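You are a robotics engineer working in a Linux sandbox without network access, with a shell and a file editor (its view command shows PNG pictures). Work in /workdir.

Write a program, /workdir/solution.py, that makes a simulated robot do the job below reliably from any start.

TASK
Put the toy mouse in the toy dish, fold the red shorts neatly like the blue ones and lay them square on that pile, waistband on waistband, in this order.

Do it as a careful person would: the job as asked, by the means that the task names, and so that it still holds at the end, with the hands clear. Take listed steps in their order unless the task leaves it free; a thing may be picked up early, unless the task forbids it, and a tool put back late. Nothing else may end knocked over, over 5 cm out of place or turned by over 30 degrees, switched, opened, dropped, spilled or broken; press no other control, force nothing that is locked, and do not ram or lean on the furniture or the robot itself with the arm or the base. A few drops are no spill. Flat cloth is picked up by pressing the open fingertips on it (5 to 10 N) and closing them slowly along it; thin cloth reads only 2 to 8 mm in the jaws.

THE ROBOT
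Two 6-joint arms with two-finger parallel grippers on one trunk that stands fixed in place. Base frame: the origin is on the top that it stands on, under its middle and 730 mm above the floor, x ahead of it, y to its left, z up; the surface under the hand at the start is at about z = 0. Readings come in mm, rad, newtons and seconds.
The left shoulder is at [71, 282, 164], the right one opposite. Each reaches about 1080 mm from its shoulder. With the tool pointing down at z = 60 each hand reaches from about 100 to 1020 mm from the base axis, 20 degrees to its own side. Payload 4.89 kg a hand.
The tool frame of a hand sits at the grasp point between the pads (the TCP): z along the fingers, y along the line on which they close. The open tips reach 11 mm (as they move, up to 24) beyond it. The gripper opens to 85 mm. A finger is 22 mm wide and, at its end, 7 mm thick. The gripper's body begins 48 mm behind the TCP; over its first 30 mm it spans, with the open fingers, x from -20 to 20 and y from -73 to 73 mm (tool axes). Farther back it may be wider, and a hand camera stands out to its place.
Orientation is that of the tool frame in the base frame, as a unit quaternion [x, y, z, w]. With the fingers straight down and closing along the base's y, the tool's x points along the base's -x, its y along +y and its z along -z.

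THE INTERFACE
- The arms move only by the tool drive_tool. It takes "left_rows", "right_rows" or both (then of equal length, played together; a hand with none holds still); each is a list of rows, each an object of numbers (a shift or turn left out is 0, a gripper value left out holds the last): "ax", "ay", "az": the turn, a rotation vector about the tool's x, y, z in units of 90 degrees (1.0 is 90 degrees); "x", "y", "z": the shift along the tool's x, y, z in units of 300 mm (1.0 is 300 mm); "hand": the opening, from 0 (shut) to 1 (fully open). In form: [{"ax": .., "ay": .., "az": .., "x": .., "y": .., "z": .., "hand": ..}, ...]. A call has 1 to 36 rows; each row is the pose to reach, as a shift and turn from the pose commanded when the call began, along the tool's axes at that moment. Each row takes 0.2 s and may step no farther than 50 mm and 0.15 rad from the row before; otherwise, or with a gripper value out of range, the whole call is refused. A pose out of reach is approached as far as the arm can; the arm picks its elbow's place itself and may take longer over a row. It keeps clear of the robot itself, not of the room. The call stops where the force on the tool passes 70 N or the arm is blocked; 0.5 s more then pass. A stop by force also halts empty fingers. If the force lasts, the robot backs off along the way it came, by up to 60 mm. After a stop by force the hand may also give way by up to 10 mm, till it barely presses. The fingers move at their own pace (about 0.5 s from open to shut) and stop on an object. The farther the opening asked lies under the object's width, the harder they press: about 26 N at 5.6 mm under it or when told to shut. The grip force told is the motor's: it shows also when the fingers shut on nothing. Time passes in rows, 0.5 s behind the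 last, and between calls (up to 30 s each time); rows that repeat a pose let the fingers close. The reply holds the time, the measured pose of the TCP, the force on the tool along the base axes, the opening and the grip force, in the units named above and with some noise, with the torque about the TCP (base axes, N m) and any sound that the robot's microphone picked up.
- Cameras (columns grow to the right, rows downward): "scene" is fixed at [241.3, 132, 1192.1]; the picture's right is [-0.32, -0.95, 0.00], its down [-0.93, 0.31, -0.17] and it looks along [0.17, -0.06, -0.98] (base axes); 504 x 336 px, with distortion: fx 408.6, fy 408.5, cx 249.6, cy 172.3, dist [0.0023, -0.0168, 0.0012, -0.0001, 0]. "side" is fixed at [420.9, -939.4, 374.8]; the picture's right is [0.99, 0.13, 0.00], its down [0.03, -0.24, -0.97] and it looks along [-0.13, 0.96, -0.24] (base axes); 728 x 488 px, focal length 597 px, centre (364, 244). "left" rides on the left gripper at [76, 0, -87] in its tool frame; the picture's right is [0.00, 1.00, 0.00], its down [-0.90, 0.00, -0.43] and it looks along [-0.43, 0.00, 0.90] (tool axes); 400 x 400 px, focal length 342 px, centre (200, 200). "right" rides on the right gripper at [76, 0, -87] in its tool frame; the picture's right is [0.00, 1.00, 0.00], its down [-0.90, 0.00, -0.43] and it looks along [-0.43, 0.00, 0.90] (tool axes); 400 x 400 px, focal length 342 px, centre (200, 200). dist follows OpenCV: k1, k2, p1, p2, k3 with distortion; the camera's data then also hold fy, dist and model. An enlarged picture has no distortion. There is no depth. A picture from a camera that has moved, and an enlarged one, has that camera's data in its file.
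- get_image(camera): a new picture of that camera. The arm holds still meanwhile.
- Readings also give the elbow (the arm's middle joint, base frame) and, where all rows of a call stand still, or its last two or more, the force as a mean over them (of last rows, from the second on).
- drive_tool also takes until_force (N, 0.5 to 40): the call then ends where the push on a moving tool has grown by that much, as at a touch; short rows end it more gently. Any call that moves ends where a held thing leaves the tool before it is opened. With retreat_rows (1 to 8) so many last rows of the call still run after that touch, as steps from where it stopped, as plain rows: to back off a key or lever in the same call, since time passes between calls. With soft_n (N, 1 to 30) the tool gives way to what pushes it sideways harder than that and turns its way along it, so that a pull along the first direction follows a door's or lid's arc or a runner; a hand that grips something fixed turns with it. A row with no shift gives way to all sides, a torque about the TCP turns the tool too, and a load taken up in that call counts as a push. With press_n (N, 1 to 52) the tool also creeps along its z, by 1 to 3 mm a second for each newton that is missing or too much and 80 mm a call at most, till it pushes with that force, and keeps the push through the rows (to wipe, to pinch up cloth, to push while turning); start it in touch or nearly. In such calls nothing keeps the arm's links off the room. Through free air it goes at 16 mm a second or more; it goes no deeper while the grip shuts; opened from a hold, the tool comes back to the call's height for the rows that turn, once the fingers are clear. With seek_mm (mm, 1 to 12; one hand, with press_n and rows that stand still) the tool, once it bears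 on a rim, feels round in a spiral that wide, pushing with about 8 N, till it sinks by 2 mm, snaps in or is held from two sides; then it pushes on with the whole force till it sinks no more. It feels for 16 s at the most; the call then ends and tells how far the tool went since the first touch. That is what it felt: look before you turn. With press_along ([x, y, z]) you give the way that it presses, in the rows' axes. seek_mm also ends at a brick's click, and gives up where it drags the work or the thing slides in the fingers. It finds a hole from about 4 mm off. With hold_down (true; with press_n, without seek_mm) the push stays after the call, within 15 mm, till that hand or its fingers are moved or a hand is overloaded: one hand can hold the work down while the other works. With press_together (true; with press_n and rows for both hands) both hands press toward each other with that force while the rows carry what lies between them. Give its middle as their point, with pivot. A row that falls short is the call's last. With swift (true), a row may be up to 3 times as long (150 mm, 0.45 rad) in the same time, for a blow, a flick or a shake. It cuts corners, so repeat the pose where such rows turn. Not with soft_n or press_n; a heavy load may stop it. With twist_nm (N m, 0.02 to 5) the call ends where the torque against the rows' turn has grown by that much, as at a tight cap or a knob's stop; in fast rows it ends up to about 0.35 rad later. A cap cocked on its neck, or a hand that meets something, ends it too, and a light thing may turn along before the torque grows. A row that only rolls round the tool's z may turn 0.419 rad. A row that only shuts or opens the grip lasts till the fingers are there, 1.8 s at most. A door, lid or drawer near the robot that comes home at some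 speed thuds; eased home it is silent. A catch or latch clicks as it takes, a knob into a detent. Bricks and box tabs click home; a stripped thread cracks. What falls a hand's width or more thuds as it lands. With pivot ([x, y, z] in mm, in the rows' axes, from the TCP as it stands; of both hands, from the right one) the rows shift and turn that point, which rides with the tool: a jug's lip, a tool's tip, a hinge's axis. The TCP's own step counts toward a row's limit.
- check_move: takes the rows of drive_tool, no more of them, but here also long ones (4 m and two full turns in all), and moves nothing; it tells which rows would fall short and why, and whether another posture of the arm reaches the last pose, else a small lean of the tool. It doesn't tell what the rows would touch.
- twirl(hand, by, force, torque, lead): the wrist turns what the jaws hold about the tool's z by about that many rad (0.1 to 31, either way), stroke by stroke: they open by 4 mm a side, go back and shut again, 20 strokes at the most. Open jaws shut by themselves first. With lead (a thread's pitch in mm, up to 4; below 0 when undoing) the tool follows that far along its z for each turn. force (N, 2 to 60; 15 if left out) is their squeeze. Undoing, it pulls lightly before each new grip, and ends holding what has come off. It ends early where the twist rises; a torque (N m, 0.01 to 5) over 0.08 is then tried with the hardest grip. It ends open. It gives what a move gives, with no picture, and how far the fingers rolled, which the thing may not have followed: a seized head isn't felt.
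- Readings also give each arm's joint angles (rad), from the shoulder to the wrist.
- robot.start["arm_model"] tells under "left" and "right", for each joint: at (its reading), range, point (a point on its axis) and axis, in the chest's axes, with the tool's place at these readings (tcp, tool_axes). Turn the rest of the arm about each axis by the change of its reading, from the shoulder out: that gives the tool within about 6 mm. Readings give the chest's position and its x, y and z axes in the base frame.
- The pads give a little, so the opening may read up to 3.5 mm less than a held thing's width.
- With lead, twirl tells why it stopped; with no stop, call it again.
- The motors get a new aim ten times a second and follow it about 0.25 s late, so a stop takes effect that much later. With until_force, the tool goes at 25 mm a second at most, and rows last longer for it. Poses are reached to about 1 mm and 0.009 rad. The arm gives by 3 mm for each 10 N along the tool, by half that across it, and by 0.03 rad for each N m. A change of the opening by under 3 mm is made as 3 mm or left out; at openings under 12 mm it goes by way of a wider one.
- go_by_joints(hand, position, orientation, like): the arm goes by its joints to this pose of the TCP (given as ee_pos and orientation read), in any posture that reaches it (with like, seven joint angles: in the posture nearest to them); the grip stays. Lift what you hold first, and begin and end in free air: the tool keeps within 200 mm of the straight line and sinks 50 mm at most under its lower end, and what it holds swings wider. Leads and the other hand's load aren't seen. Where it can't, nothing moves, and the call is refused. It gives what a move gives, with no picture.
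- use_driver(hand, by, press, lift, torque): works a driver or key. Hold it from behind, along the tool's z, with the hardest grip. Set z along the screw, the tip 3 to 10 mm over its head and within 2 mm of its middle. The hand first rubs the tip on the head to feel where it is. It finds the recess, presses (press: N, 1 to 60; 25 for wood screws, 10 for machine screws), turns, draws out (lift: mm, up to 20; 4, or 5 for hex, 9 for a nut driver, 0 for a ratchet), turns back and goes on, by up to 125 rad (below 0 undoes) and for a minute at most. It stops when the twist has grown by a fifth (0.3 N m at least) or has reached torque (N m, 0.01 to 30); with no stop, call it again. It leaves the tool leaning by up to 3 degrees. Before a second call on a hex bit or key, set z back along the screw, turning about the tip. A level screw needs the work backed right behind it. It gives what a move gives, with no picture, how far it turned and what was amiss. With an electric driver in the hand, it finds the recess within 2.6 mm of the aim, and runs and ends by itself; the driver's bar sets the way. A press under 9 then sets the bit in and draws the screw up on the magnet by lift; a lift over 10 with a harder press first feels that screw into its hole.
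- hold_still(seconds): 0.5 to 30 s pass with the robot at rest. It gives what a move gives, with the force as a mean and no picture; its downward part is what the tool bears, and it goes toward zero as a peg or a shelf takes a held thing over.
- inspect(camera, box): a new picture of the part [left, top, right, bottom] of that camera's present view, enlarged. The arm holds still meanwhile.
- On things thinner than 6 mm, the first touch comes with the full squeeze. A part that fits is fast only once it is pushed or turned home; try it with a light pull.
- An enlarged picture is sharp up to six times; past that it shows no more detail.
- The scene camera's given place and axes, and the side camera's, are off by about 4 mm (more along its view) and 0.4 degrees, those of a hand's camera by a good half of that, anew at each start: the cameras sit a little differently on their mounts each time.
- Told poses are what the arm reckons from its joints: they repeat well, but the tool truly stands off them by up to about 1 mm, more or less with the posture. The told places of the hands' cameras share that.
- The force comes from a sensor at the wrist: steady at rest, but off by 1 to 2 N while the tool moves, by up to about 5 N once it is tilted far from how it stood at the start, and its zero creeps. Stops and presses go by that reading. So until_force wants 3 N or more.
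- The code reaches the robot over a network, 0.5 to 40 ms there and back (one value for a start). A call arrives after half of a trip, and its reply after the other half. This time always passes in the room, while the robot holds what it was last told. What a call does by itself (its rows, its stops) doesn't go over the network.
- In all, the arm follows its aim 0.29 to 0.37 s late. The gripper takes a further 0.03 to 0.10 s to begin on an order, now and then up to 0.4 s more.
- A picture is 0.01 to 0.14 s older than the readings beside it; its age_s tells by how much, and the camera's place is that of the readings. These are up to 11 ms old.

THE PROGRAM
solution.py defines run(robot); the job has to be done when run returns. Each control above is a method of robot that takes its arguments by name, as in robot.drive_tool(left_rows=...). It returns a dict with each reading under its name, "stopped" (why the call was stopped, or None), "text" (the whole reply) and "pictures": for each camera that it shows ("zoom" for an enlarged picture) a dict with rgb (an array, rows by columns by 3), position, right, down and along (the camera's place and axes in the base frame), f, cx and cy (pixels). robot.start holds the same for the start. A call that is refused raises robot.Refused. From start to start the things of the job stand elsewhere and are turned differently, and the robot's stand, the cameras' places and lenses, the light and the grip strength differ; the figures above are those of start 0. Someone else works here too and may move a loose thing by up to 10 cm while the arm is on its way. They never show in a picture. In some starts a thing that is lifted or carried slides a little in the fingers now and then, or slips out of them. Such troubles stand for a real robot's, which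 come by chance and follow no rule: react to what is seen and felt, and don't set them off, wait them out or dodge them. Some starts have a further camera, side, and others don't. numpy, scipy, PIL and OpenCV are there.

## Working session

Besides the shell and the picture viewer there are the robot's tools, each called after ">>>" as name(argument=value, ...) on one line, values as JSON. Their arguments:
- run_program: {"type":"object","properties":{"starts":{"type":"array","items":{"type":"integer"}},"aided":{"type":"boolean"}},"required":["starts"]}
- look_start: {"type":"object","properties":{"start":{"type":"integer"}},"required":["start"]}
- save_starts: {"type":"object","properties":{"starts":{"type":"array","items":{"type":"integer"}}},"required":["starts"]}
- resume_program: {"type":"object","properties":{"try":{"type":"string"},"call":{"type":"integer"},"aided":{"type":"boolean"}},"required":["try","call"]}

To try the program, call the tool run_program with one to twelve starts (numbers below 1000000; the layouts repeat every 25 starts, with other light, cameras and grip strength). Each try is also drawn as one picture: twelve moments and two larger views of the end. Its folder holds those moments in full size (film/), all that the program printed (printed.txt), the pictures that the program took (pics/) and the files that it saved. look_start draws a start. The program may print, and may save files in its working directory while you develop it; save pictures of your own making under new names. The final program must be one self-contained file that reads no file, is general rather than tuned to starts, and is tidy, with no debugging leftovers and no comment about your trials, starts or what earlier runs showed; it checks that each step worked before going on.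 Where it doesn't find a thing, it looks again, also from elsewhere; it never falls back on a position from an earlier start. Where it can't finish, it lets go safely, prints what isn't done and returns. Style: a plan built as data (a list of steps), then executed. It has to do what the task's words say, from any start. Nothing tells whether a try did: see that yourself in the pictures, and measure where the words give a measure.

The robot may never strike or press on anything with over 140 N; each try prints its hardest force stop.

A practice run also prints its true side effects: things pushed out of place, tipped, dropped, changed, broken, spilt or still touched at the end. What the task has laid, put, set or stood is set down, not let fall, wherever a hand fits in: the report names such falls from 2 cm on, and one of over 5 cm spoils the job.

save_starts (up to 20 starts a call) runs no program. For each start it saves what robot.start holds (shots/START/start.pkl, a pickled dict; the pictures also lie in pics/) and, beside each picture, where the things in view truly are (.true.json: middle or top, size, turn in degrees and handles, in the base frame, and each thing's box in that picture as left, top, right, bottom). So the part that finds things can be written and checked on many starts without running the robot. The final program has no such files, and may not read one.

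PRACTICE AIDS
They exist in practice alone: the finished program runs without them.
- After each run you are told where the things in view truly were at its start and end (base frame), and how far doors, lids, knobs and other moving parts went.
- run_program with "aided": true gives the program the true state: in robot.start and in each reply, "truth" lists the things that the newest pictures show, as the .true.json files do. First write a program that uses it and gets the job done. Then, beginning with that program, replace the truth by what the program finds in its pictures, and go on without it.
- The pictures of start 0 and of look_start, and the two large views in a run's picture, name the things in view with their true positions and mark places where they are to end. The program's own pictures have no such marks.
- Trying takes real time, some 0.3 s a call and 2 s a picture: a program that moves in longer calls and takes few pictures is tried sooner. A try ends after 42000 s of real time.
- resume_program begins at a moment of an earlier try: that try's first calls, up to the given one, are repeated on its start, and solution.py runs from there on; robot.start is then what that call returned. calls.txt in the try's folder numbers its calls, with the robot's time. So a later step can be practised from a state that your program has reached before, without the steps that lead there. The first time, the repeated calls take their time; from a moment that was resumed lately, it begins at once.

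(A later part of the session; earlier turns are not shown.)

```bash
cd /workdir && sed -n 262,445p src/e_job.py
```

```text
        """Make sure with the mouse in hand that the dish is still below, and follow it if it is not."""
        view = TopView([self.eyes.picture(hand)], Frame(place[:2], 0), 260, DISH.height)
        depths = depth_in(self.dish, view.ground[view.yellow()])
        if (depths < -14).sum() * view.grain**2 < 600 and len(depths) * view.grain**2 > 1500:
            return place
        view = TopView([self.eyes.look(place[:2], 560.0, (hand,), 15.0)], Frame(place[:2], 0), 300, DISH.height)
        rims = [self.dish_in(view, patch) for patch in view.patches(view.yellow(), DISH.least)[:1]]
        if rims and rims[0] is not None:
            place[:2] += middle(rims[0]) - middle(self.dish)
            self.dish, self.last_seen[DISH] = rims[0], middle(rims[0])
        return self.hover(hand, place, step=42.0)

    def look_at_mouse(self):
        self.find_mouse()
        if length(self.mouse.origin - middle(self.dish)) < 200:
            self.find_dish()

    def mouse_is_in_dish(self):
        return depth_in(self.dish, self.mouse.origin) > 18

    # ------------------------------------------------------------------------ spreading

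    def relief(self, places):
        """How high cloth lies at these places."""
        return SHORTS.height + PILE_HEIGHT * np.clip(1 + depth_in(self.pile.world(FOLDED), places) / 40, 0, 1)

    def look_at_shorts(self):
        """Get a view of the whole of the red shorts, their outline, and such marks of theirs as show."""
        def judge(picture, view, outline):
            centre, pictures = middle(hull(outline)), [picture]
            half = length(outline - centre).max() + 25
            if half < 240:
                pictures.insert(0, self.eyes.enlarged(picture, centre, half))
            for looks_left in (3, 2, 1, 0):
                view = TopView(pictures, Frame(centre, 0), half + 80, self.relief, 1.0)
                outline = view.patches(view.red(), 0)[0]
                cut = view.cut_off(outline)
                if not len(cut) or not looks_left:
                    return view, smooth(outline, 2.0)
                pictures.append(self.eyes.look(cut[len(cut) * looks_left // 4], SHORTS.look_from - 60))

        self.view, self.outline = self.seek(SHORTS, judge)
        self.marks, self.corners = None, []
        if self.waist_toward is not None:
            self.corners = edge_corners(self.outline, self.waist_toward, 230)
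        elif self.state is State.HEAPED:
            self.corners = waist_corners(self.view, self.outline)
        elif self.state is not State.HALVED and (marks := spread_marks(self.outline, self.pile.yaw)):
            self.marks, self.corners = marks, marks.corners

    def glance(self, hand):
        """Make sure, just above the shorts, that they still lie where they were seen."""
        view = TopView([self.eyes.picture(hand)], Frame(self.arms.aim[hand][:2], 0), 130, self.relief, 2.0)
        if has_moved(view, self.outline):
            raise Trouble("the shorts are no longer where they lay")

    def clear_places(self, lay):
        """Frames in which there is room for a lay beside the pile, with what speaks against each."""
        places, posts = [], np.array([BASE["left"], BASE["right"], (0.0, 0.0)])
        cover = np.vstack([SPREAD, [(across, side * lay.reach) for across in (0, -150) for side in (1, -1)]])
        grid = np.array(list(itertools.product(range(120, 600, 20), range(-1100, 100, 20))))
        necks = self.pile.world(grid)
        for turn in range(-40, 41, 10):
            axes = Frame((0, 0), self.pile.yaw + turn)

            def overlap(points, margin):
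                return np.maximum(depth_in(cover, axes.local(points - necks[:, None])).max(1) + margin, 0)

            cost = (4 * np.maximum(18 - depth_in(self.table, necks[:, None] + axes.world(SPREAD)).min(1), 0)
                    + 5 * overlap(np.vstack([self.dish, self.clutter]), 35)
                    + 2 * overlap(posts, 140) + 5 * overlap(posts, 120)
                    + 0.4 * overlap(evenly(self.pile.world(FOLDED), 30), 15) + 0.4 * abs(turn)
                    + 0.2 * np.maximum(-500 - grid[:, 1], 0))
            for hand, spots in (("left", necks + axes.world((-430, 0))), ("right", necks)):  # the next pinches
                cost += np.interp(length(spots - BASE[hand]), (0, 290, 830, 950, 1950), (290, 0, 0, 120, 4000))
                cost += 4 * np.maximum(depth_in(self.pile.world(FOLDED), spots) + 120, 0)
            places += [(cost[k], Frame(necks[k], axes.yaw)) for k in np.argsort(cost)[:40:8]]
        return sorted(places, key=lambda place: place[0])

    def look_for_room(self):
        """Look over the table beyond the dish, and note what else stands there."""
        spot = middle(self.dish) + 320 * unit(middle(self.dish) - self.pile.world(middle(FOLDED)))
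        view = TopView([self.eyes.look(spot, SHORTS.look_from)], Frame(spot, 0), 420, 0.0, 3.0)
        self.table = self.wider_table(view, spot)
        for patch in view.patches(view.foreign(), 1500):
            points = evenly(patch, 25.0)
            self.clutter = np.vstack([self.clutter, points[depth_in(self.table, points) > 0]])

    def spreading_plan(self, pairs, lay):
        """Grips, path and place for laying the shorts out such that they can be taken up again, and the worst miss.

        pairs lists the pairs of grips to choose from, each with what speaks against it."""
        plans = []
        for (cost, frame), (penalty, pair) in itertools.product(self.clear_places(lay)[:14], pairs):
            if plans and cost + penalty + 10 > min(plan[0] for plan in plans):
                continue
            grips = dict(zip(HANDS, sorted(pair, key=lambda grip: -frame.local(grip.spot)[1])))
            path = hanging_path(grips, frame, lay, self.surface)
            missed = np.array([path.miss, self.draping_miss(Frame(frame.world((10, 0)), frame.yaw))])
            plans.append((cost + penalty + 10 * np.maximum(missed - 6, 0).sum(), grips, path, frame, missed.max()))
        return min(plans, key=lambda plan: plan[0])[1:]

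    def lay_out(self, pairs, lay):
        """Take the shorts up with both hands and lay them out on free table; gives that place and the span."""
        grips, path, frame, miss = self.spreading_plan(pairs, lay)
        if miss > MAX_MISS - 3:
            self.look_for_room()
            grips, path, frame, miss = self.spreading_plan(pairs, lay)
        if path.miss > MAX_MISS:
            self.fetch(frame)
            raise Trouble("the shorts had to be brought within both hands' reach first")
        self.pincher.take(grips, path, self.glance)
        self.state, self.waist_toward, self.last_seen[SHORTS] = State.LOOSE, None, frame.world((-220, 0))
        return frame, self.pincher.hang_and_lay(frame, lay, self.surface)

    def top_grip(self, spot, yaw, **more):
        return Grip(spot, self.surface(spot, 25), yaw, **more)

    def draw(self, grip, way, **letting_go):
        """Pinch cloth with the hand that is better placed, take it through the way and let it go."""
        hand, path = best_hand(grip, way)
        self.pincher.take({hand: grip}, path, self.glance)
        self.pincher.carry(path, 2, 2 + len(way), [hand])
        self.pincher.release([hand], **letting_go)

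    def pinchable(self, places):
        """The spots nearest to these places where the cloth can be pinched from above."""
        disc = cv2.getStructuringElement(cv2.MORPH_ELLIPSE, (33, 33))
        inner = cv2.erode(np.uint8(self.view.filled(self.outline)), disc)
        points = self.view.ground[inner > 0]
        level = np.abs(depth_in(self.pile.world(FOLDED), points) + 5) > 40
        points = points[level & (depth_in(self.dish, points) < -60) & (depth_in(self.table, points) > 10)]
        return [points[np.argmin(length(points - place))] for place in places]

    def fetch(self, frame):
        """Take the shorts to a free place with one hand."""
        spot, = self.pinchable([middle(self.outline)])
        end = frame.world((-200, 0))
        start = end + 250 * unit(spot - end)
        self.draw(self.top_grip(spot, frame.yaw), [pose(place, z, frame.yaw) for place, z in
                                                   ((spot, 600), (start, 600), (start, 330), (end, 60))])
        self.state, self.waist_toward, self.last_seen[SHORTS] = State.LOOSE, None, end

    def one_corner_shows(self):
        return self.state is State.HEAPED and len(self.corners) == 1

    def uncover(self):
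        """Lift what lies on the far end of the waistband, and lay it away from it."""
        corner, = self.corners
        tip = farthest(self.outline, bearing(corner.edge + 0.3 * corner.inward))
        into = bearing(middle(self.outline) - tip)
        spot = tip + 28 * heading(into)
        way = [pose(spot + along * corner.edge + away * corner.inward, z, into + 90) for along, away, z in UNCOVERING]
        self.draw(self.top_grip(spot, into + 90), way)

    def shake_out(self):
        """Lay the shorts out by two far points of the top layer: the legs' ends if they show, else what trails."""
        legs, pairs = leg_tips(self.outline), []
        trailing = [(200 + abs(turn), [farthest(self.outline, self.pile.yaw + 180 + turn + side) for side in (48, -48)])
                    for turn in (0, 35, -35, 70, -70, 120, -120, 180)]
        for penalty, tips in ([(0, legs)] if legs else []) + trailing:
            first, second = self.pinchable(tips)
            if length(first - second) > 150:
                yaw = bearing(first - second) + 90
                pair = [self.top_grip(spot, yaw, opening=TOP_LAYER_OPENING) for spot in (first, second)]
                pairs.append((penalty, pair))
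        frame, _ = self.lay_out(pairs, SHAKING)
        if legs:
            self.waist_toward = frame.yaw + 180

    def waist_shows(self):
        return len(self.corners) == 2

    def spread(self):
        """The waist corners are pinched across the band, or on the slant where the arms need it."""
        pairs = [((25 if self.state is State.HEAPED else 250) * sum(skews),
                  [self.top_grip(c.point + 13 * c.edge + 17 * c.inward, bearing(c.inward + skew * c.edge))
                   for c, skew in zip(self.corners, skews)]) for skews in itertools.product((0.0, 1.7), repeat=2)]
        _, span = self.lay_out(pairs, SPREADING)
        if span > SPREADING.taut - 7:
            self.state = State.SPREAD

    def lie_spread(self):
        if self.state is not State.SPREAD or not self.marks or self.marks.gap > 14:
```

```bash
cd /workdir && cat src/a_motion.py
```

```text
"""Put the toy mouse in its dish, then fold the red shorts onto the pile of blue ones.

The shorts are spread by their waistband, lifted by their centre line so that they hang leg on
leg, drawn across the pile until the legs lie on it, and the waist is then turned over onto them.
"""
import contextlib
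import enum
import itertools
from typing import Callable, NamedTuple

import cv2
import numpy as np
from scipy.ndimage import gaussian_filter1d, minimum_filter1d
from scipy.optimize import minimize
from scipy.spatial import cKDTree
from scipy.spatial.transform import Rotation


class Trouble(Exception):
    """A step did not work out."""


# ---------------------------------------------------------------------------- geometry
# A hand's pose is [x, y, z, yaw, lean_x, lean_y] in mm and degrees: the place of the shut
# fingertips, the line on which the fingers close, and how they lean out of the vertical.

HANDS = ("left", "right")
OTHER = {"left": "right", "right": "left"}
BASE = {"left": np.array([60.0, 420.0]), "right": np.array([60.0, -420.0])}
UP = np.array([0.0, 0.0, 1.0])
TIP = 24.0      # the shut fingertips beyond the tool's point
FREE = np.nan   # a lean that is left to the planner


def heading(degrees):
    a = np.radians(degrees)
    return np.stack([np.cos(a), np.sin(a)], -1)


def bearing(v):
    v = np.asarray(v, float)
    return np.degrees(np.arctan2(v[..., 1], v[..., 0]))


def wrap(degrees):
    return (degrees + 180.0) % 360.0 - 180.0


def length(v):
    return np.linalg.norm(v, axis=-1)


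def unit(v):
    v = np.asarray(v, float)
    return v / np.maximum(length(v), 1e-9)[..., None]


def dot(a, b):
    return (a * b).sum(-1)


class Frame:
    """Flat axes on the table: 'across' points along yaw, 'along' a quarter turn to its left."""

    def __init__(self, origin, yaw):
        self.origin, self.yaw = np.array(origin, float), float(yaw)
        self.axes = heading(np.array([yaw, yaw + 90.0]))

    def world(self, points):
        return self.origin + np.asarray(points, float) @ self.axes

    def local(self, points):
        return (np.asarray(points, float) - self.origin) @ self.axes.T


def pose(xy, z, yaw, lean=(FREE, FREE)):
    return np.array([xy[0], xy[1], z, yaw, lean[0], lean[1]], float)


def raised(p, by):
    return p + np.array([0, 0, by, 0, 0, 0.0])


def loosened(p):
    return pose(p, p[2], p[3])


def tool_axes(poses):
    """Rotation matrices of an array of poses."""
    poses = np.atleast_2d(poses)
    c, s = heading(poses[:, 3]).T
    o = np.zeros(len(poses))
    upright = np.stack([np.stack([-s, c, o], 1), np.stack([c, s, o], 1), np.stack([o, o, o - 1], 1)], 2)
    lean = np.radians(np.stack([poses[:, 5], -poses[:, 4], o], 1))
    return Rotation.from_rotvec(lean).as_matrix() @ upright


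def pose_of(tcp, axes):
    lean = unit(axes[:2, 2]) * np.degrees(np.arccos(np.clip(-axes[2, 2], -1, 1)))
    upright = Rotation.from_rotvec(np.radians([-lean[1], lean[0], 0.0]))
    tip = tcp + TIP * axes[:, 2]
    return pose(tip, tip[2], bearing(upright.apply(axes[:, 1])), lean)


def tip_shortfall(opening):
    """How far the open fingertips stand back from the shut ones."""
    return np.interp(opening, [0, 20, 40, 60, 75, 85], [0, 0.4, 2, 5.3, 9.3, 13])


# ---------------------------------------------------------------------------- reach and clearance

LINK_RADII = np.array([62, 60, 50, 58, 42, 42, 42, 42, 40, 12, 18, 18], float)
LINK_ROOM = np.array([46, 46, 66, 66, 66, 48, 44, 44, 38, 38, 38, 38], float)  # wished from the other arm
CAMERA_POST = np.array([[[[0.0, 0.0, 0.0], [0.0, 0.0, 1100.0]]]])
MAX_MISS = 14.0   # mm by which a wished clearance may be missed
MAX_ROLL = 166.0  # range of the last joint
FULL_REACH = 1030.0  # from an arm's base, with the hand leaning out


def posture(hand, poses):
    """The arm's links as segments, its stretch, the wrist's distance from the base, and the last joint."""
    poses = np.atleast_2d(poses)
    axes = tool_axes(poses)
    x, y, z = axes[:, :, 0], axes[:, :, 1], axes[:, :, 2]
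    tcp = poses[:, :3] - TIP * z
    side = 1.0 if hand == "left" else -1.0
    foot = np.broadcast_to(np.r_[BASE[hand], 0.0], tcp.shape)
    shoulder = foot + 164 * UP
    wrist3 = tcp - 242 * z
    radius = length((wrist3 - foot)[:, :2])
    swing = bearing(wrist3 - foot) + side * np.degrees(np.arcsin(134 / np.maximum(radius, 140)))
    ahead = np.c_[heading(swing), np.zeros(len(tcp))]
    inward = side * np.cross(ahead, UP)
    last_link = side * unit(np.cross(inward, z))
    wrist2 = wrist3 - 100 * last_link
    wrist1 = wrist2 - 127 * inward
    out, high = dot(wrist1 - shoulder, ahead), (wrist1 - shoulder)[:, 2]
    stretch = np.hypot(out, high)
    span = np.clip(stretch, 60, 816)
    pitch = np.arctan2(out, high) - np.arccos((425**2 + span**2 - 392**2) / (850 * span))
    elbow = shoulder + 425 * (np.sin(pitch)[:, None] * ahead + np.cos(pitch)[:, None] * UP)
    links = [(foot, shoulder + 20 * UP), (shoulder, shoulder + 150 * inward),
             (shoulder + 138 * inward, elbow + 138 * inward), (elbow + 150 * inward, elbow - 5 * inward),
             (elbow + 7 * inward, wrist1), (wrist1 - 15 * inward, wrist2), (wrist2 - 15 * last_link, wrist3),
             (wrist3 - 15 * z, wrist3 + 120 * z), (wrist3 + 120 * z, tcp - 60 * z), (tcp - 60 * z, tcp + 15 * z),
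             (tcp - 87 * z, tcp - 87 * z + 76 * x), (tcp - 50 * z - 55 * y, tcp - 50 * z + 55 * y)]
    roll = np.degrees(np.arctan2(dot(y, last_link), -dot(x, last_link)))
    return np.moveaxis(np.array(links), 2, 0), stretch, radius, roll


def segment_gaps(first, second):
    """Distances between all pairs out of two sets of segments, for each sample."""
    a, u = first[:, :, None, 0], (first[:, :, 1] - first[:, :, 0])[:, :, None]
    c, v = second[:, None, :, 0], (second[:, :, 1] - second[:, :, 0])[:, None]
    w = a - c
    uu, uv, vv, uw, vw = dot(u, u), dot(u, v), dot(v, v), dot(u, w), dot(v, w)
    s = np.clip((uv * vw - vv * uw) / (uu * vv - uv * uv + 1e-6), 0, 1)
    t = np.clip((uv * s + vw) / vv, 0, 1)
    s = np.clip((uv * t - uw) / uu, 0, 1)
    return length(w + s[..., None] * u - t[..., None] * v)


def misses(poses):
    """By how many mm each wish for reach and clearance is missed; poses is (samples, hand, 6)."""
    missed, arms = [], []
    for i, hand in enumerate(HANDS):
        links, stretch, radius, _ = posture(hand, poses[:, i])
        own = segment_gaps(links[:, 5:], links[:, :3]) - LINK_RADII[5:, None] - LINK_RADII[:3]
        post = segment_gaps(links[:, 2:], CAMERA_POST)[:, :, 0] - LINK_RADII[2:]
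        lowest = (links[..., 2].min(2) - LINK_RADII)[:, [5, 7, 8, 10, 11]].min(1)
        missed += [stretch - 795, 215 - radius, 50 - own.min((1, 2)), 50 - post.min(1),
                   np.minimum(poses[:, i, 2], 70) + 10 - lowest, 4 * (length(poses[:, i, 4:]) - 65)]
        arms.append(links)
    between = segment_gaps(*arms) - LINK_RADII[:, None] - LINK_RADII
    short = np.maximum(LINK_ROOM[:, None], LINK_ROOM) - between
    missed += [short[:, :5].max((1, 2)), short[:, 5:, :5].max((1, 2)), short[:, 5:, 5:].max((1, 2))]
    return np.maximum(np.stack(missed, 1), 0)


def subdivide(keys, shift, turn):
    """Key poses (keys, hand, 6) with poses put between them, and where the keys went."""
    change = np.nan_to_num(np.diff(keys, axis=0))
    need = np.maximum(length(change[..., :3]) / shift, length(change[..., 3:]) / turn).max(1)
    marks = np.r_[0, np.cumsum(np.maximum(np.ceil(need - 1e-6), 1))].astype(int)
    parts = [np.linspace(a, b, n, endpoint=False) for a, b, n in zip(keys, keys[1:], np.diff(marks))]
    dense = np.concatenate(parts + [keys[-1:]])
    dense[marks] = keys
    return dense, marks


class Path:
    """Key poses of both hands, with the free leans made as small and smooth as reach and clearance allow.

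    slants maps the (key, hand) of each pinch to the lean wanted there along the line on which the fingers close.
    Underway, the first poses are the present ones, and only what gets worse than in them counts as missed."""

    def __init__(self, keys, slants=None, underway=False):
        poses, self.marks = subdivide(np.array(keys, float), 80.0, 30.0)
        count = len(poses)
        free = np.isnan(poses[:, :, 4:])
        for i, k in itertools.product((0, 1), (4, 5)):
            known = np.flatnonzero(~free[:, i, k - 4])
            poses[:, i, k] = np.interp(np.arange(count), known, poses[known, i, k]) if len(known) else 0.0
        outward = poses[:, :, :2] - [BASE[hand] for hand in HANDS]  # near its base, a hand begins by leaning toward it
        excess = dot(poses[:, :, 4:], unit(outward)) - (length(outward) - 230) / 4.5
        poses[:, :, 4:] -= free * np.maximum(excess, 0)[..., None] * unit(outward)
        closing, slant = np.zeros((count, 2, 2)), np.zeros((count, 2))
        for (key, hand), value in (slants or {}).items():
            at = self.marks[key], HANDS.index(hand)
            closing[at], slant[at] = heading(poses[at][3]), value
        upright = 0.02 + 0.6 * length(closing)[..., None]
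        nudges = np.zeros((5, 1, 2, 6))
        for j in range(4):
            nudges[j + 1, 0, j // 2, 4 + j % 2] = 0.2

        def cost(values):
            lean = poses[:, :, 4:]
            lean[free] = values
            missed = (misses((poses + nudges).reshape(-1, 2, 6)) ** 2).sum(1).reshape(5, count)
            change, askew = np.diff(lean, axis=0), dot(lean, closing) - slant
            slope = ((missed[1:] - missed[0]) / 0.2).T.reshape(count, 2, 2)
            slope += 2 * upright * lean + 8 * askew[..., None] * closing
            slope[1:] += 0.5 * change
            slope[:-1] -= 0.5 * change
            total = missed[0].sum() + (upright * lean**2).sum() + 0.25 * (change**2).sum() + 4 * (askew**2).sum()
            return total, slope[free]

        values = poses[:, :, 4:][free]
        if len(values):
            values = minimize(cost, values, jac=True, method="L-BFGS-B", options={"maxfun": 70, "ftol": 1e-3}).x
        self.cost = cost(values)[0]
        self.poses, self.keys = poses, poses[self.marks]
        missed = misses(poses)
        self.miss = np.where(missed > missed[0] + 6, missed, 0).max() if underway else missed.max()
        for i, hand in enumerate(HANDS):
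            roll = np.unwrap(posture(hand, poses[:, i])[3], period=360)
            self.miss = max(self.miss, 3 * (np.abs(roll).max() - MAX_ROLL))
        self.cost += 10 * self.miss**2


def path_from(here, ways):
    """The path from the hands' poses through each one's way (a list of poses); a hand without one stays."""
    count = max(len(way) for way in ways.values())
    keys = [[here[hand]] + list(ways.get(hand, [here[hand]] * count)) for hand in HANDS]
    return Path(np.stack(keys, 1), underway=True)


# ---------------------------------------------------------------------------- the arms

class Arms:
    """Drives the hands through poses and keeps the latest readings."""

    TRAVEL_HEIGHT = 190.0

    def __init__(self, robot):
        self.robot = robot
        self.readings = dict(robot.start)
        self.aim = {hand: self.measured(hand) for hand in HANDS}
        self.trail = []  # the poses that the hands went through since the last grip

    def note(self, reply):
        self.readings.update(reply)
        return reply

    def begin_trail(self):
        self.trail = [np.array([self.aim[hand] for hand in HANDS])]

    def measured(self, hand):
        axes = Rotation.from_quat(self.readings[hand + "_orientation"]).as_matrix()
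        return pose_of(np.array(self.readings[hand + "_ee_pos"], float), axes)

    def force(self, hand):
        return np.array(self.readings[hand + "_ft_force"], float)

    def opening(self, hand):
        return self.readings[hand + "_opening"]

    def squeezes(self, hand):
        return self.readings[hand + "_grasp_force"] > 6

    def astray(self, hand):
        now, aim = self.measured(hand), self.aim[hand]
        return length(now[:3] - aim[:3]) > 16 or np.abs(tool_axes(now) - tool_axes(aim)).max() > 0.12

    def nearest(self, poses):
        """Which of the poses (samples, hand, 6) the hands are nearest to."""
        return np.argmin(length(poses[..., :3] - [self.measured(hand)[:3] for hand in HANDS]).sum(1))

    def resync(self, hand):
        now = self.measured(hand)
        now[3] = self.aim[hand][3] + wrap(now[3] - self.aim[hand][3])
        self.aim[hand] = now

    def play(self, rows, openings=None, **options):
        """Run through rows of poses (hand: poses), with openings (hand: mm, one or one a row)."""
        count = len(next(iter(rows.values())))
        both = np.stack([np.broadcast_to(rows.get(hand, self.aim[hand]), (count, 6)) for hand in HANDS], 1)
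        feeling = "press_n" in options or "until_force" in options
        for first in range(0, count, 36):
            call = {}
            for hand, poses in rows.items():
                part = np.asarray(poses)[first:first + 36]
                axes = tool_axes(self.aim[hand])[0]
                turned = axes.T @ tool_axes(part)
                shifts = (part[:, :3] - self.aim[hand][:3]) @ axes + TIP * (UP - turned[:, :, 2])
                turns = Rotation.from_matrix(turned).as_rotvec()
                call[hand + "_rows"] = [dict(zip(("x", "y", "z", "ax", "ay", "az"), map(float, values)))
                                        for values in np.c_[shifts / 300, turns / (np.pi / 2)]]
                if hand in (openings or {}):
                    for row, width in zip(call[hand + "_rows"], np.broadcast_to(openings[hand], count)[first:]):
                        row["hand"] = float(np.clip(width / 85, 0, 1))
            try:
                reply = self.note(self.robot.drive_tool(**call, **options))
            except self.robot.Refused as refusal:
                raise Trouble("a move was refused (%s)" % refusal) from refusal
            passed = both[first:first + 36]
            self.aim = dict(zip(HANDS, passed[-1].copy()))
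            self.trail += list(passed[:self.nearest(passed) + 1])
            short = reply["stopped"] or any(self.astray(hand) for hand in rows)
            if feeling or short:
                for hand in rows:
                    self.resync(hand)
            if short and not feeling:
                raise Trouble("a move ended short (%s)" % (reply["stopped"] or "out of reach"))
            if reply["stopped"]:
                break
        return reply

    def follow(self, poses, openings=None, step=42.0, **options):
        """Run through poses (samples, hand, 6), the first being the present one, at so many mm a row."""
        poses = np.array(poses)
        poses[0] = [self.aim[hand] for hand in HANDS]
        swift = step > 45
        dense = subdivide(poses, step, 18.0 if swift else 7.0)[0][1:]
        rows = {hand: dense[:, i] for i, hand in enumerate(HANDS)
                if np.abs(dense[:, i] - self.aim[hand]).max() > 0.01 or hand in (openings or {})}
        if swift:
            options["swift"] = True
        return self.play(rows, openings, **options) if rows else None

    def clear_path(self, ways):
        path = path_from(self.aim, ways)
        if path.miss > MAX_MISS:
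            raise Trouble("no clear way for the arms")
        return path

    def move(self, ways, openings=None, step=42.0, **options):
        return self.follow(self.clear_path(ways).poses, openings, step, **options)

    def grip(self, openings):
        return self.play({hand: [self.aim[hand]] for hand in openings}, openings)

    def sweep(self, hand, here, goal, bend):
        """A way to the goal that goes up, round the arm's base and down, and keeps the last joint in range."""
        goal = np.array(goal)
        ends = np.array([here[:2], goal[:2]]) - BASE[hand]
        swing = wrap(np.diff(bearing(ends))[0])
        turn = swing + posture(hand, here)[3][0] - posture(hand, np.nan_to_num(goal))[3][0]
        goal[3] = here[3] + turn + wrap(goal[3] - here[3] - turn)
        heights = np.maximum([here[2], goal[2]], self.TRAVEL_HEIGHT)
        way = []
        for s in np.linspace(0, 1, 7):
            radius = np.interp(s, [0, 1], length(ends)) + bend * np.sin(np.pi * s)
            way.append(pose(BASE[hand] + radius * heading(bearing(ends[0]) + s * swing),
                            np.interp(s, [0, 1], heights), here[3] + s * (goal[3] - here[3])))
        return [raised(here, min(40.0, heights[0] - here[2]))] + way + [goal]

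    def travel(self, goals, openings=None, step=85.0, bends=(0.0, -120.0, 120.0)):
        """Take the hands to their goals through free air: together, else in turn or by way of their rests."""
        apart = [{hand: goals[hand]} for hand in goals]
        rests = [{hand: self.rest(hand)} for hand in HANDS]
        routes = [[goals], apart, apart[::-1], [rests[0], goals], [rests[1], goals],
                  rests + apart, rests[::-1] + apart[::-1]]
        for route, bend in itertools.product(routes, bends):
            here, paths = dict(self.aim), []
            for leg in route:
                ways = {hand: self.sweep(hand, here[hand], goal, bend) for hand, goal in leg.items()}
                paths.append(path_from(here, ways))
                here = dict(zip(HANDS, paths[-1].keys[-1]))
                if paths[-1].miss > MAX_MISS:
                    break
            else:
                poses = np.concatenate([paths[0].poses] + [path.poses[1:] for path in paths[1:]])
                return self.follow(poses, openings, step)
        raise Trouble("no clear way for the arms")

    @staticmethod
    def rest(hand):
        """A pose out to the hand's own side, clear of the work."""
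        side = 1.0 if hand == "left" else -1.0
        return pose(BASE[hand] + 430 * heading(side * 30.0), 360.0, 90 + side * 45.0, (0.0, 0.0))
```

```bash
cd /workdir && cat src/b_eyes.py src/c_finding.py
```

```text
# ---------------------------------------------------------------------------- looking

CAMERA_AT = np.array([76.0, 0.0, -87.0])  # a hand's camera in its tool frame
CAMERA_AXES = np.array([[0.0, 1.0, 0.0], [-0.903, 0.0, -0.43], [-0.43, 0.0, 0.903]])  # right, down, along
WOOD = np.array([1.28, 1.0, 0.67])  # the table's red, green and blue, in parts of its green
FOREGROUND = np.array([250.0, 50.0])  # just ahead of the robot, on the table that it stands on


def project(picture, points):
    """Pixel positions of points in a picture, and their depths."""
    d = np.asarray(points, float) - picture["position"]
    depth = np.maximum(d @ np.asarray(picture["along"]), 1.0)
    x, y = d @ np.asarray(picture["right"]) / depth, d @ np.asarray(picture["down"]) / depth
    if picture.get("dist") is not None:
        k1, k2, p1, p2, k3 = picture["dist"]
        r = np.minimum(x * x + y * y, 1.5)
        bulge = 1 + k1 * r + k2 * r**2 + k3 * r**3
        x, y = x * bulge + 2 * p1 * x * y + p2 * (r + 2 * x * x), y * bulge + p1 * (r + 2 * y * y) + 2 * p2 * x * y
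    fy = picture.get("fy") or picture["f"]
    return np.stack([picture["cx"] + picture["f"] * x, picture["cy"] + fy * y], -1) - 0.5, depth


def viewpoints(hand, target, height):
    """Poses from which the hand's camera looks at the target, and how far each is from straight above it."""
    outward = unit(target - BASE[hand])
    poses, offsets = [], []
    for shift, drop, turn in itertools.product((0, -90, 90, -180, -300, -420), (0, 70), range(0, 360, 20)):
        eye = np.r_[target + shift * outward, height - drop]
        along = unit(np.r_[target, 0.0] - eye)
        right = unit(np.cross(np.r_[heading(turn), 0.0], along))
        axes = np.stack([right, np.cross(along, right), along], 1) @ CAMERA_AXES
        poses.append(pose_of(eye - axes @ CAMERA_AT, axes))
        offsets.append(abs(shift) + drop)
    return np.array(poses), np.array(offsets)


class Eyes:
    """Takes pictures, frees them of their colour cast and marks in each what the arms hide."""

    def __init__(self, arms):
        self.arms = arms
        self.gains = {}

    def balance(self):
        """Find each camera's colour cast from how the table's wood looks in it."""
        for camera in HANDS + ("scene",):
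            if camera == "scene":
                self.arms.travel({hand: Arms.rest(hand) for hand in HANDS})
            picture = self.picture(camera) if camera == "scene" else self.look(FOREGROUND, 520.0, (camera,))
            self.gains[camera] = WOOD / TopView([picture], Frame(FOREGROUND, 0), 230, 0.0, 5.0).commonest_tint()

    def developed(self, picture, camera):
        rgb = picture["rgb"] * self.gains.get(camera, 1.0)
        overexposed = picture["rgb"] >= 250
        rgb = np.where(overexposed, np.maximum(rgb, WOOD * rgb[..., 1:2]), rgb)
        return dict(picture, rgb=np.uint8(np.minimum(rgb, 255)), camera=camera, hidden=self.hidden(picture, camera))

    def picture(self, camera):
        return self.developed(self.arms.note(self.arms.robot.get_image(camera=camera))["pictures"][camera], camera)

    def enlarged(self, picture, target, half):
        """A sharper picture of the table round the target, from where the given one was just taken."""
        corners = [(*(target + half * np.array(d)), 0.0) for d in ((1, 0), (0, 1), (-1, 0), (0, -1))]
        pixels = project(picture, corners)[0]
        centre, size = pixels.mean(0), length(pixels - pixels.mean(0)).max()
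        box = np.clip([centre - size, centre + size], 0, picture["hidden"].shape[::-1]).astype(int).ravel().tolist()
        reply = self.arms.note(self.arms.robot.inspect(camera=picture["camera"], box=box))
        return self.developed(reply["pictures"]["zoom"], picture["camera"])

    def hidden(self, picture, camera):
        mask = np.zeros(picture["rgb"].shape[:2], np.uint8)
        for hand in HANDS:
            now = self.arms.measured(hand)
            parts = list(zip(posture(hand, now)[0][0], LINK_RADII + 8))
            if hand == camera:
                _, y, z = tool_axes(now)[0].T
                gap = self.arms.opening(hand) / 2
                parts = parts[:5] + [(now[:3] + np.array([s * (gap + 6) * y - 14 * z, s * (gap + 12) * y - 64 * z]), 16)
                                     for s in (-1, 1)]
            for (a, b), radius in parts:
                pixels, depths = project(picture, np.linspace(a, b, int(length(b - a) / radius * 3) + 2))
                for (u, v), depth in zip(pixels, depths):
                    if depth > 40 and max(abs(u), abs(v)) < 5000:
                        cv2.circle(mask, (int(u), int(v)), int(picture["f"] * radius / depth), 1, -1)
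        return mask

    def look(self, target, height, hands=HANDS, opening=85.0):
        """A picture of the target from above, by whichever hand gets the better view; the other one rests."""
        arms, choices = self.arms, []
        for hand in hands:
            poses, offsets = viewpoints(hand, np.asarray(target, float), height)
            both = np.stack([poses if h == hand else np.tile(arms.rest(h), (len(poses), 1)) for h in HANDS], 1)
            roll = posture(hand, poses)[3]
            cost = (offsets + 0.25 * np.abs(roll - posture(hand, arms.aim[hand])[3])
                    + 0.1 * length(poses[:, :3] - arms.aim[hand][:3])
                    + 50 * misses(both).max(1) + 50 * np.maximum(np.abs(roll) - 150, 0))
            choices += [(cost[k], hand, poses[k]) for k in np.argsort(cost)[:3]]
        for _, hand, goal in sorted(choices, key=lambda choice: choice[0]):
            try:
                arms.travel({hand: goal, OTHER[hand]: arms.rest(OTHER[hand])}, {hand: opening})
            except Trouble:
                continue
            arms.grip({hand: opening})
            return self.picture(hand)
        raise Trouble("no view of the table at %s" % np.round(target))


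class TopView:
    """Pictures laid flat on the table, in the axes of a frame: columns go across, rows along.

    Later pictures fill in what earlier ones do not show; height is a number or a function of the place."""

    def __init__(self, pictures, frame, half, height, grain=1.5):
        self.frame, self.grain = frame, grain
        ticks = np.arange(-half, half, grain)
        self.low = ticks[0]
        self.ground = frame.world(np.stack(np.meshgrid(ticks, ticks), -1))
        shape = self.ground.shape[:2]
        points = np.dstack([self.ground, height(self.ground) if callable(height) else np.full(shape, height)])
        self.rgb, self.seen = np.zeros(shape + (3,), np.float32), np.zeros(shape, bool)
        for picture in pictures:
            pixels = project(picture, points)[0].astype(np.float32)
            shown = cv2.remap(1 - picture["hidden"], pixels, None, cv2.INTER_NEAREST) > 0
            colours = cv2.remap(picture["rgb"], pixels, None, cv2.INTER_LINEAR, borderMode=cv2.BORDER_REPLICATE)
            self.rgb[~self.seen] = colours[~self.seen] / 255
            self.seen |= shown
        blurred = cv2.GaussianBlur(self.rgb, (0, 0), 0.7)
        hue, self.saturation, self.value = cv2.split(cv2.cvtColor(blurred, cv2.COLOR_RGB2HSV))
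        self.hue = (hue + 45) % 360 - 45

    def world(self, pixels):
        return self.frame.world(self.low + np.asarray(pixels, float) * self.grain)

    def pixels(self, points):
        return (self.frame.local(points) - self.low) / self.grain

    def filled(self, polygon):
        mask = np.zeros(self.seen.shape, np.uint8)
        return cv2.fillPoly(mask, [np.round(self.pixels(polygon) * 8).astype(np.int32)], 1, shift=3) > 0

    def commonest_tint(self):
        """The colour of most that is seen, in parts of its green."""
        colours = self.rgb[self.seen & (self.rgb.max(-1) < 0.98) & (self.rgb.min(-1) > 0.05)]
        tints = np.log(colours / colours[:, 1:2])
        tint = np.median(tints, 0)
        for _ in range(3):
            tint = np.median(tints[np.argsort(length(tints - tint))[:len(tints) // 2]], 0)
        return np.exp(tint)

    def coloured(self, hues, saturation):
        tinted = (self.hue > hues[0]) & (self.hue < hues[1])
        return self.seen & tinted & (self.saturation > saturation) & (self.value > 0.06)

    def red(self):
        return self.coloured((-22, 15), 0.27)

    def blue(self):
        return self.coloured((165, 234), 0.1)

    def purple(self):
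        return self.coloured((238, 305), 0.2)

    def foreign(self):
        """What is neither wood, glare, the shorts nor the dish."""
        return self.seen & (self.value < 0.85) & ~self.coloured((-22, 70), 0.12)

    def warmth(self):
        """How far blue falls short of green: more on the wood than on the floor."""
        _, green, blue = cv2.split(cv2.GaussianBlur(self.rgb, (0, 0), 1.0))
        return (green - blue) / (green + 0.02)

    def yellow(self):
        red, green, blue = cv2.split(np.log(cv2.GaussianBlur(self.rgb, (0, 0), 0.8) + 0.02))
        yellowness, wood = 2 * green - red - blue, self.coloured((20, 40), 0.35)
        return self.coloured((32, 70), 0.25) & (yellowness > 0.2 + (np.median(yellowness[wood]) if wood.any() else 0.1))

    def patches(self, mask, least, bridge=3.0):
        """The outlines (world points) of the mask's patches of at least so many mm2, the largest first."""
        size = 2 * int(bridge / self.grain / 2) + 1
        mask = cv2.morphologyEx(mask.astype(np.uint8), cv2.MORPH_CLOSE, np.ones((size, size), np.uint8))
        mask = cv2.morphologyEx(mask, cv2.MORPH_OPEN, np.ones((2, 2), np.uint8), anchor=(0, 0))
        contours = cv2.findContours(mask, cv2.RETR_EXTERNAL, cv2.CHAIN_APPROX_NONE)[0]
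        contours = sorted(contours, key=cv2.contourArea, reverse=True)
        return [self.world(c[::-1, 0]) for c in contours if cv2.contourArea(c) * self.grain**2 >= least]

    def cut_off(self, outline):
        """The points at which the outline only ends because nothing more is seen."""
        unseen = np.pad(~self.seen, 1, constant_values=True).astype(np.uint8)
        unseen = cv2.dilate(unseen, np.ones((7, 7), np.uint8))[1:-1, 1:-1]
        return outline[self.sample(unseen, outline[None])[0] > 0]

    def sample(self, layer, points):
        return cv2.remap(layer, self.pixels(points).astype(np.float32), None, cv2.INTER_LINEAR)


# ---------------------------------------------------------------------------- finding things
# Outlines are arrays of table points that run anticlockwise.

# The folded shorts, across from the centre fold and along from the cross fold to the waistband.
FOLDED = np.array([(6, 6), (274, -3), (288, 22), (309, 167), (290, 198), (212, 199), (199, 268), (5, 270)], float)
# The shorts leg on leg, across from the centre fold and along from the waistband to the hems.
HALVED = np.array([(-3, -4), (183, -11), (233, 110), (277, 266), (303, 460), (24, 457), (16, 280), (3, 250)], float)
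# The spread shorts, across from the hems to the waistband's middle, and along the waistband.
SPREAD = np.array([(15, -186), (15, 186), (-115, 236), (-251, 256),
                   (-447, 256), (-447, -256), (-251, -256), (-115, -236)], float)
PILE_HEIGHT = 32.0
MOUSE_HEIGHT = 26.0
BAND_WIDTH = 35.0


def area(outline):
    return cv2.contourArea(np.float32(outline))


def middle(outline):
    m = cv2.moments(np.float32(outline))
    return np.array([m["m10"], m["m01"]]) / m["m00"]


def hull(points):
    return cv2.convexHull(np.float32(points))[:, 0].astype(float)


def depth_in(outline, points):
    """How far the points lie inside the outline's hull; outside it is below zero."""
    corners = hull(outline)
    inward = heading(bearing(np.roll(corners, -1, 0) - corners) + 90)
    return (np.asarray(points, float) @ inward.T - dot(corners, inward)).min(-1)


def depth_at(outline, point):
    """How far a point lies inside the outline itself."""
    return cv2.pointPolygonTest(np.float32(outline), tuple(map(float, point)), True)


def evenly(outline, step):
    closed = np.vstack([outline, outline[:1]])
    run = np.r_[0, np.cumsum(length(np.diff(closed, axis=0)))]
    return np.stack([np.interp(np.arange(0, run[-1], step), run, c) for c in closed.T], 1)


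def smooth(outline, blur=3.0):
    """The outline without its pixel steps, with a point each millimetre."""
    return evenly(gaussian_filter1d(evenly(outline, 1.0), blur, axis=0, mode="wrap"), 1.0)


def farthest(outline, yaw):
    return outline[np.argmax(outline @ heading(yaw))]


def box_of(outline):
    """The frame in the middle of the outline's smallest box, with 'across' on its long side, and the box's size."""
    centre, size, yaw = cv2.minAreaRect(np.float32(outline))
    return Frame(centre, yaw if size[0] >= size[1] else yaw + 90), np.array(sorted(size, reverse=True))


class Match(NamedTuple):
    """How a pattern lies on an outline: its frame, their mean distance, and how far the outline strays out and in."""
    frame: Frame
    gap: float
    outward: float
    inward: float


def fit(pattern, points, frame):
    """Slide the pattern from a frame onto points of its outline."""
    dense = evenly(pattern, 1.5)
    tree = cKDTree(dense)
    for _ in range(40):
        gaps, nearest = tree.query(frame.local(points))
        weights = 1 / (1 + (gaps / (4 + np.median(gaps))) ** 2)
        a, b = (np.average(p, 0, weights) for p in (dense[nearest], points))
        spread = (weights[:, None] * (dense[nearest] - a)).T @ (points - b)
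        yaw = bearing((spread[0, 0] + spread[1, 1], spread[0, 1] - spread[1, 0]))
        frame = Frame(b - Frame((0, 0), yaw).world(a), yaw)
    depths = np.array([depth_at(pattern, point) for point in frame.local(points)])
    return Match(frame, np.abs(depths).mean(), -depths.min(), depths.max())


def match(pattern, outline, yaws, points=None):
    """Lay the pattern on the outline, or on the given points of it, starting from each of the yaws."""
    points = evenly(outline, 6.0) if points is None else points
    frames = [Frame(Frame(middle(outline), yaw).world(-middle(pattern)), yaw) for yaw in yaws]
    return min((fit(pattern, points, frame) for frame in frames), key=lambda found: found.gap)


def bare_edge(view, outlines):
    """Points of the outlines where they end in plain sight, and not at the red shorts."""
    covered = cv2.dilate((view.red() | ~view.seen).astype(np.uint8), np.ones((13, 13), np.uint8))
    points = np.vstack([evenly(outline, 5.0) for outline in outlines])
    return points[view.sample(covered, points[None])[0] == 0]


def pile_frame(view, outline):
    """The frame of the pile with this outline, or None if what shows of it has not the shape of folded shorts."""
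    points = bare_edge(view, [outline])
    if len(points) < 0.55 * len(evenly(outline, 5.0)):
        return None
    found = match(FOLDED, outline, box_of(outline)[0].yaw + np.arange(0, 360, 90), points)
    return found.frame if found.gap < 6.5 else None


def followed_pile(view, frame):
    """The pile's frame, slid onto what shows of its edge beside the red shorts."""
    known = frame.world(FOLDED)
    patches = [patch for patch in view.patches(view.blue(), 1000) if depth_in(known, patch).min() > -50]
    if patches and len(points := bare_edge(view, patches)) > 55:
        found = fit(FOLDED, points, frame)
        if found.gap < 3.5:
            return found.frame
    return frame


def mouse_frame(outline):
    """The frame in the middle of the mouse's body, with 'across' from head to tail."""
    m = cv2.moments(np.float32(outline))
    return Frame(middle(outline), bearing((m["mu20"] - m["mu02"], 2 * m["mu11"])) / 2)


def table_points(view, known):
    """The rim of the bare wood that the view shows in and round a part of it (a mask) that is mostly table."""
    warmth = cv2.medianBlur(view.warmth(), 5)
    woodlike = view.coloured((16, 50), 0.15)
    if (woodlike & known).sum() * view.grain**2 < 10000:
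        return np.empty((0, 2))
    glare = view.seen & (view.value > np.clip(np.median(view.value[woodlike & known]) + 0.12, 0.9, 0.97))
    wood = woodlike & (warmth > np.median(warmth[woodlike & known]) - 0.07) | glare
    wood = cv2.morphologyEx(np.uint8(wood), cv2.MORPH_OPEN, np.ones((3, 3), np.uint8), iterations=int(12 / view.grain))
    patches = [patch for patch in view.patches(wood, 8000) if (view.filled(patch) & known).any()]
    return hull(np.vstack(patches)) if patches else np.empty((0, 2))


def angles_of(outline, reach):
    """The inside angle at each point of a smooth outline, between the points so far before and after it."""
    return (bearing(np.roll(outline, reach, 0) - outline) - bearing(np.roll(outline, -reach, 0) - outline)) % 360


def seam_strength(view, corner, edge, side):
    """How plainly the waistband's seam shows beside a corner: a thin dark line in even cloth, along the edge."""
    shade, strength = np.log(view.value + 0.03), 0.0
    across, along = np.meshgrid(np.arange(6.0, 52.0), np.arange(5.0, 19.0))
    for skew in (-0.2, -0.1, 0.0, 0.1, 0.2):
        rows = view.sample(shade, corner + (across + skew * (along - 11))[..., None] * side + along[..., None] * edge)
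        profile = np.median(rows, 0)
        for k in np.flatnonzero(np.abs(across[0] - BAND_WIDTH) < 8.5):
            depth = np.percentile(np.minimum(rows[:, k - 5], rows[:, k + 5]) - rows[:, k], 30)
            band = rows[:, :k - 5]
            uneven = np.abs(band - np.median(band)).mean() + abs(profile[k - 7] - profile[k + 7]) / 2
            strength = max(strength, min(depth, 0.28 - depth) / (uneven + 0.03))
    return strength


class Corner(NamedTuple):
    """An end of the waistband, with unit vectors along the band and from it into the cloth."""
    point: np.ndarray
    edge: np.ndarray
    inward: np.ndarray


def waist_corners(view, outline):
    """Up to two waist corners that face each other: right angles of the outline with the band's seam beside them."""
    angles, bends, found = angles_of(outline, 24), angles_of(outline, 10), []
    for k in np.flatnonzero((angles == minimum_filter1d(angles, 48, mode="wrap")) & (angles < 125)):
        for way in (1, -1):
            run = (k + way * np.arange(-40, 41)) % len(outline)
            edge, side = unit(outline[run[70]] - outline[run[46]]), unit(outline[run[10]] - outline[run[34]])
            square = np.exp(-((abs(wrap(bearing(edge) - bearing(side))) - 90) / 40) ** 2)
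            strength = square * seam_strength(view, outline[k], edge, side)
            if strength > 0.6 and bends[run[:40]].max() < 210:
                found.append((strength, Corner(outline[k], edge, unit(side - dot(side, edge) * edge))))
    choices = [(min(strength, 3.0) / 10, [corner]) for strength, corner in found]
    for (first, a), (second, b) in itertools.combinations(found, 2):
        line = b.point - a.point
        facing = (1 + dot(a.edge, unit(line))) * (1 - dot(b.edge, unit(line))) / 4
        if 120 < length(line) < 400:
            choices.append((facing * np.sqrt(first * second), [a, b]))
    return max(choices, key=lambda choice: choice[0])[1] if choices else []


def edge_corners(outline, yaw, least):
    """The ends of the outline's edge toward yaw as waist corners, left first; none unless it suits the band."""
    ends = np.array([farthest(outline, yaw + turn) for turn in (38, -38)])
    line = ends[1] - ends[0]
    corners = [Corner(point, side * unit(line), heading(bearing(line) - 90)) for point, side in zip(ends, (1, -1))]
    return corners if least < length(line) < 420 else []


def leg_tips(outline):
    """The farthest corners on both sides of the outline's deepest notch; none unless that is as deep as a crotch."""
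    depths = depth_in(outline, outline)
    crotch = np.argmax(depths)
    scores = length(outline - outline[crotch]) * (angles_of(outline, 24) < 130)
    runs = [(crotch + way * np.arange(480)) % len(outline) for way in (1, -1)]
    return [outline[run[np.argmax(scores[run])]] for run in runs] if depths[crotch] > 85 else []


class Marks(NamedTuple):
    """Points of spread shorts; the frame lies at the waistband's middle, with 'across' from the hems to the waist."""
    frame: Frame
    corners: list
    hems: np.ndarray  # the inner hem corners in that frame, the left one first
    gap: float        # the outline's mean distance from that of smoothly spread shorts


def spread_marks(outline, yaw):
    """The marks of the shorts with this outline, or None unless they lie spread with the waist about toward yaw."""
    found = match(SPREAD, hull(outline), [yaw - 25, yaw + 25])
    corners = edge_corners(outline, found.frame.yaw, 280)
    if not corners or found.gap > 28 or area(outline) < 0.7 * area(SPREAD) or abs(wrap(found.frame.yaw - yaw)) > 55:
        return None
    frame = Frame((corners[0].point + corners[1].point) / 2, bearing(-corners[0].inward))
    across, along = frame.local(outline).T
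    sides = [along[(np.abs(across + 45) < 25) & (side * along > 0)].mean() for side in (1, -1)]
    frame = Frame(frame.world((np.median(across[(np.abs(along) < 25) & (across > -200)]), np.mean(sides))), frame.yaw)
    local = frame.local(outline)
    crotch = np.argmax(np.where((np.abs(local[:, 1]) < 70) & (local[:, 0] < -150), local[:, 0], -np.inf))
    runs = [local[(crotch - side * np.arange(300)) % len(local)] for side in (1, -1)]
    hems = np.array([run[np.argmax(run @ (-1.0, -side))] for run, side in zip(runs, (1, -1))])
    return Marks(frame, corners, hems, found.gap)


def creased_share(view, polygon):
    """The share of a patch of cloth that shows creases or the edges of layers."""
    shade = cv2.GaussianBlur(np.log(view.value + 0.03), (0, 0), 2.0 / view.grain)
    return (np.hypot(*np.gradient(shade, view.grain))[view.filled(polygon)] > 0.02).mean()


def has_moved(view, outline):
    """Whether bare wood shows well inside the outline that a thing had."""
    size = 2 * int(20 / view.grain) + 1
    inside = cv2.erode(view.filled(outline).astype(np.uint8), np.ones((size, size), np.uint8)) > 0
    return (inside & view.coloured((19, 50), 0.15)).sum() * view.grain**2 > 1500
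```

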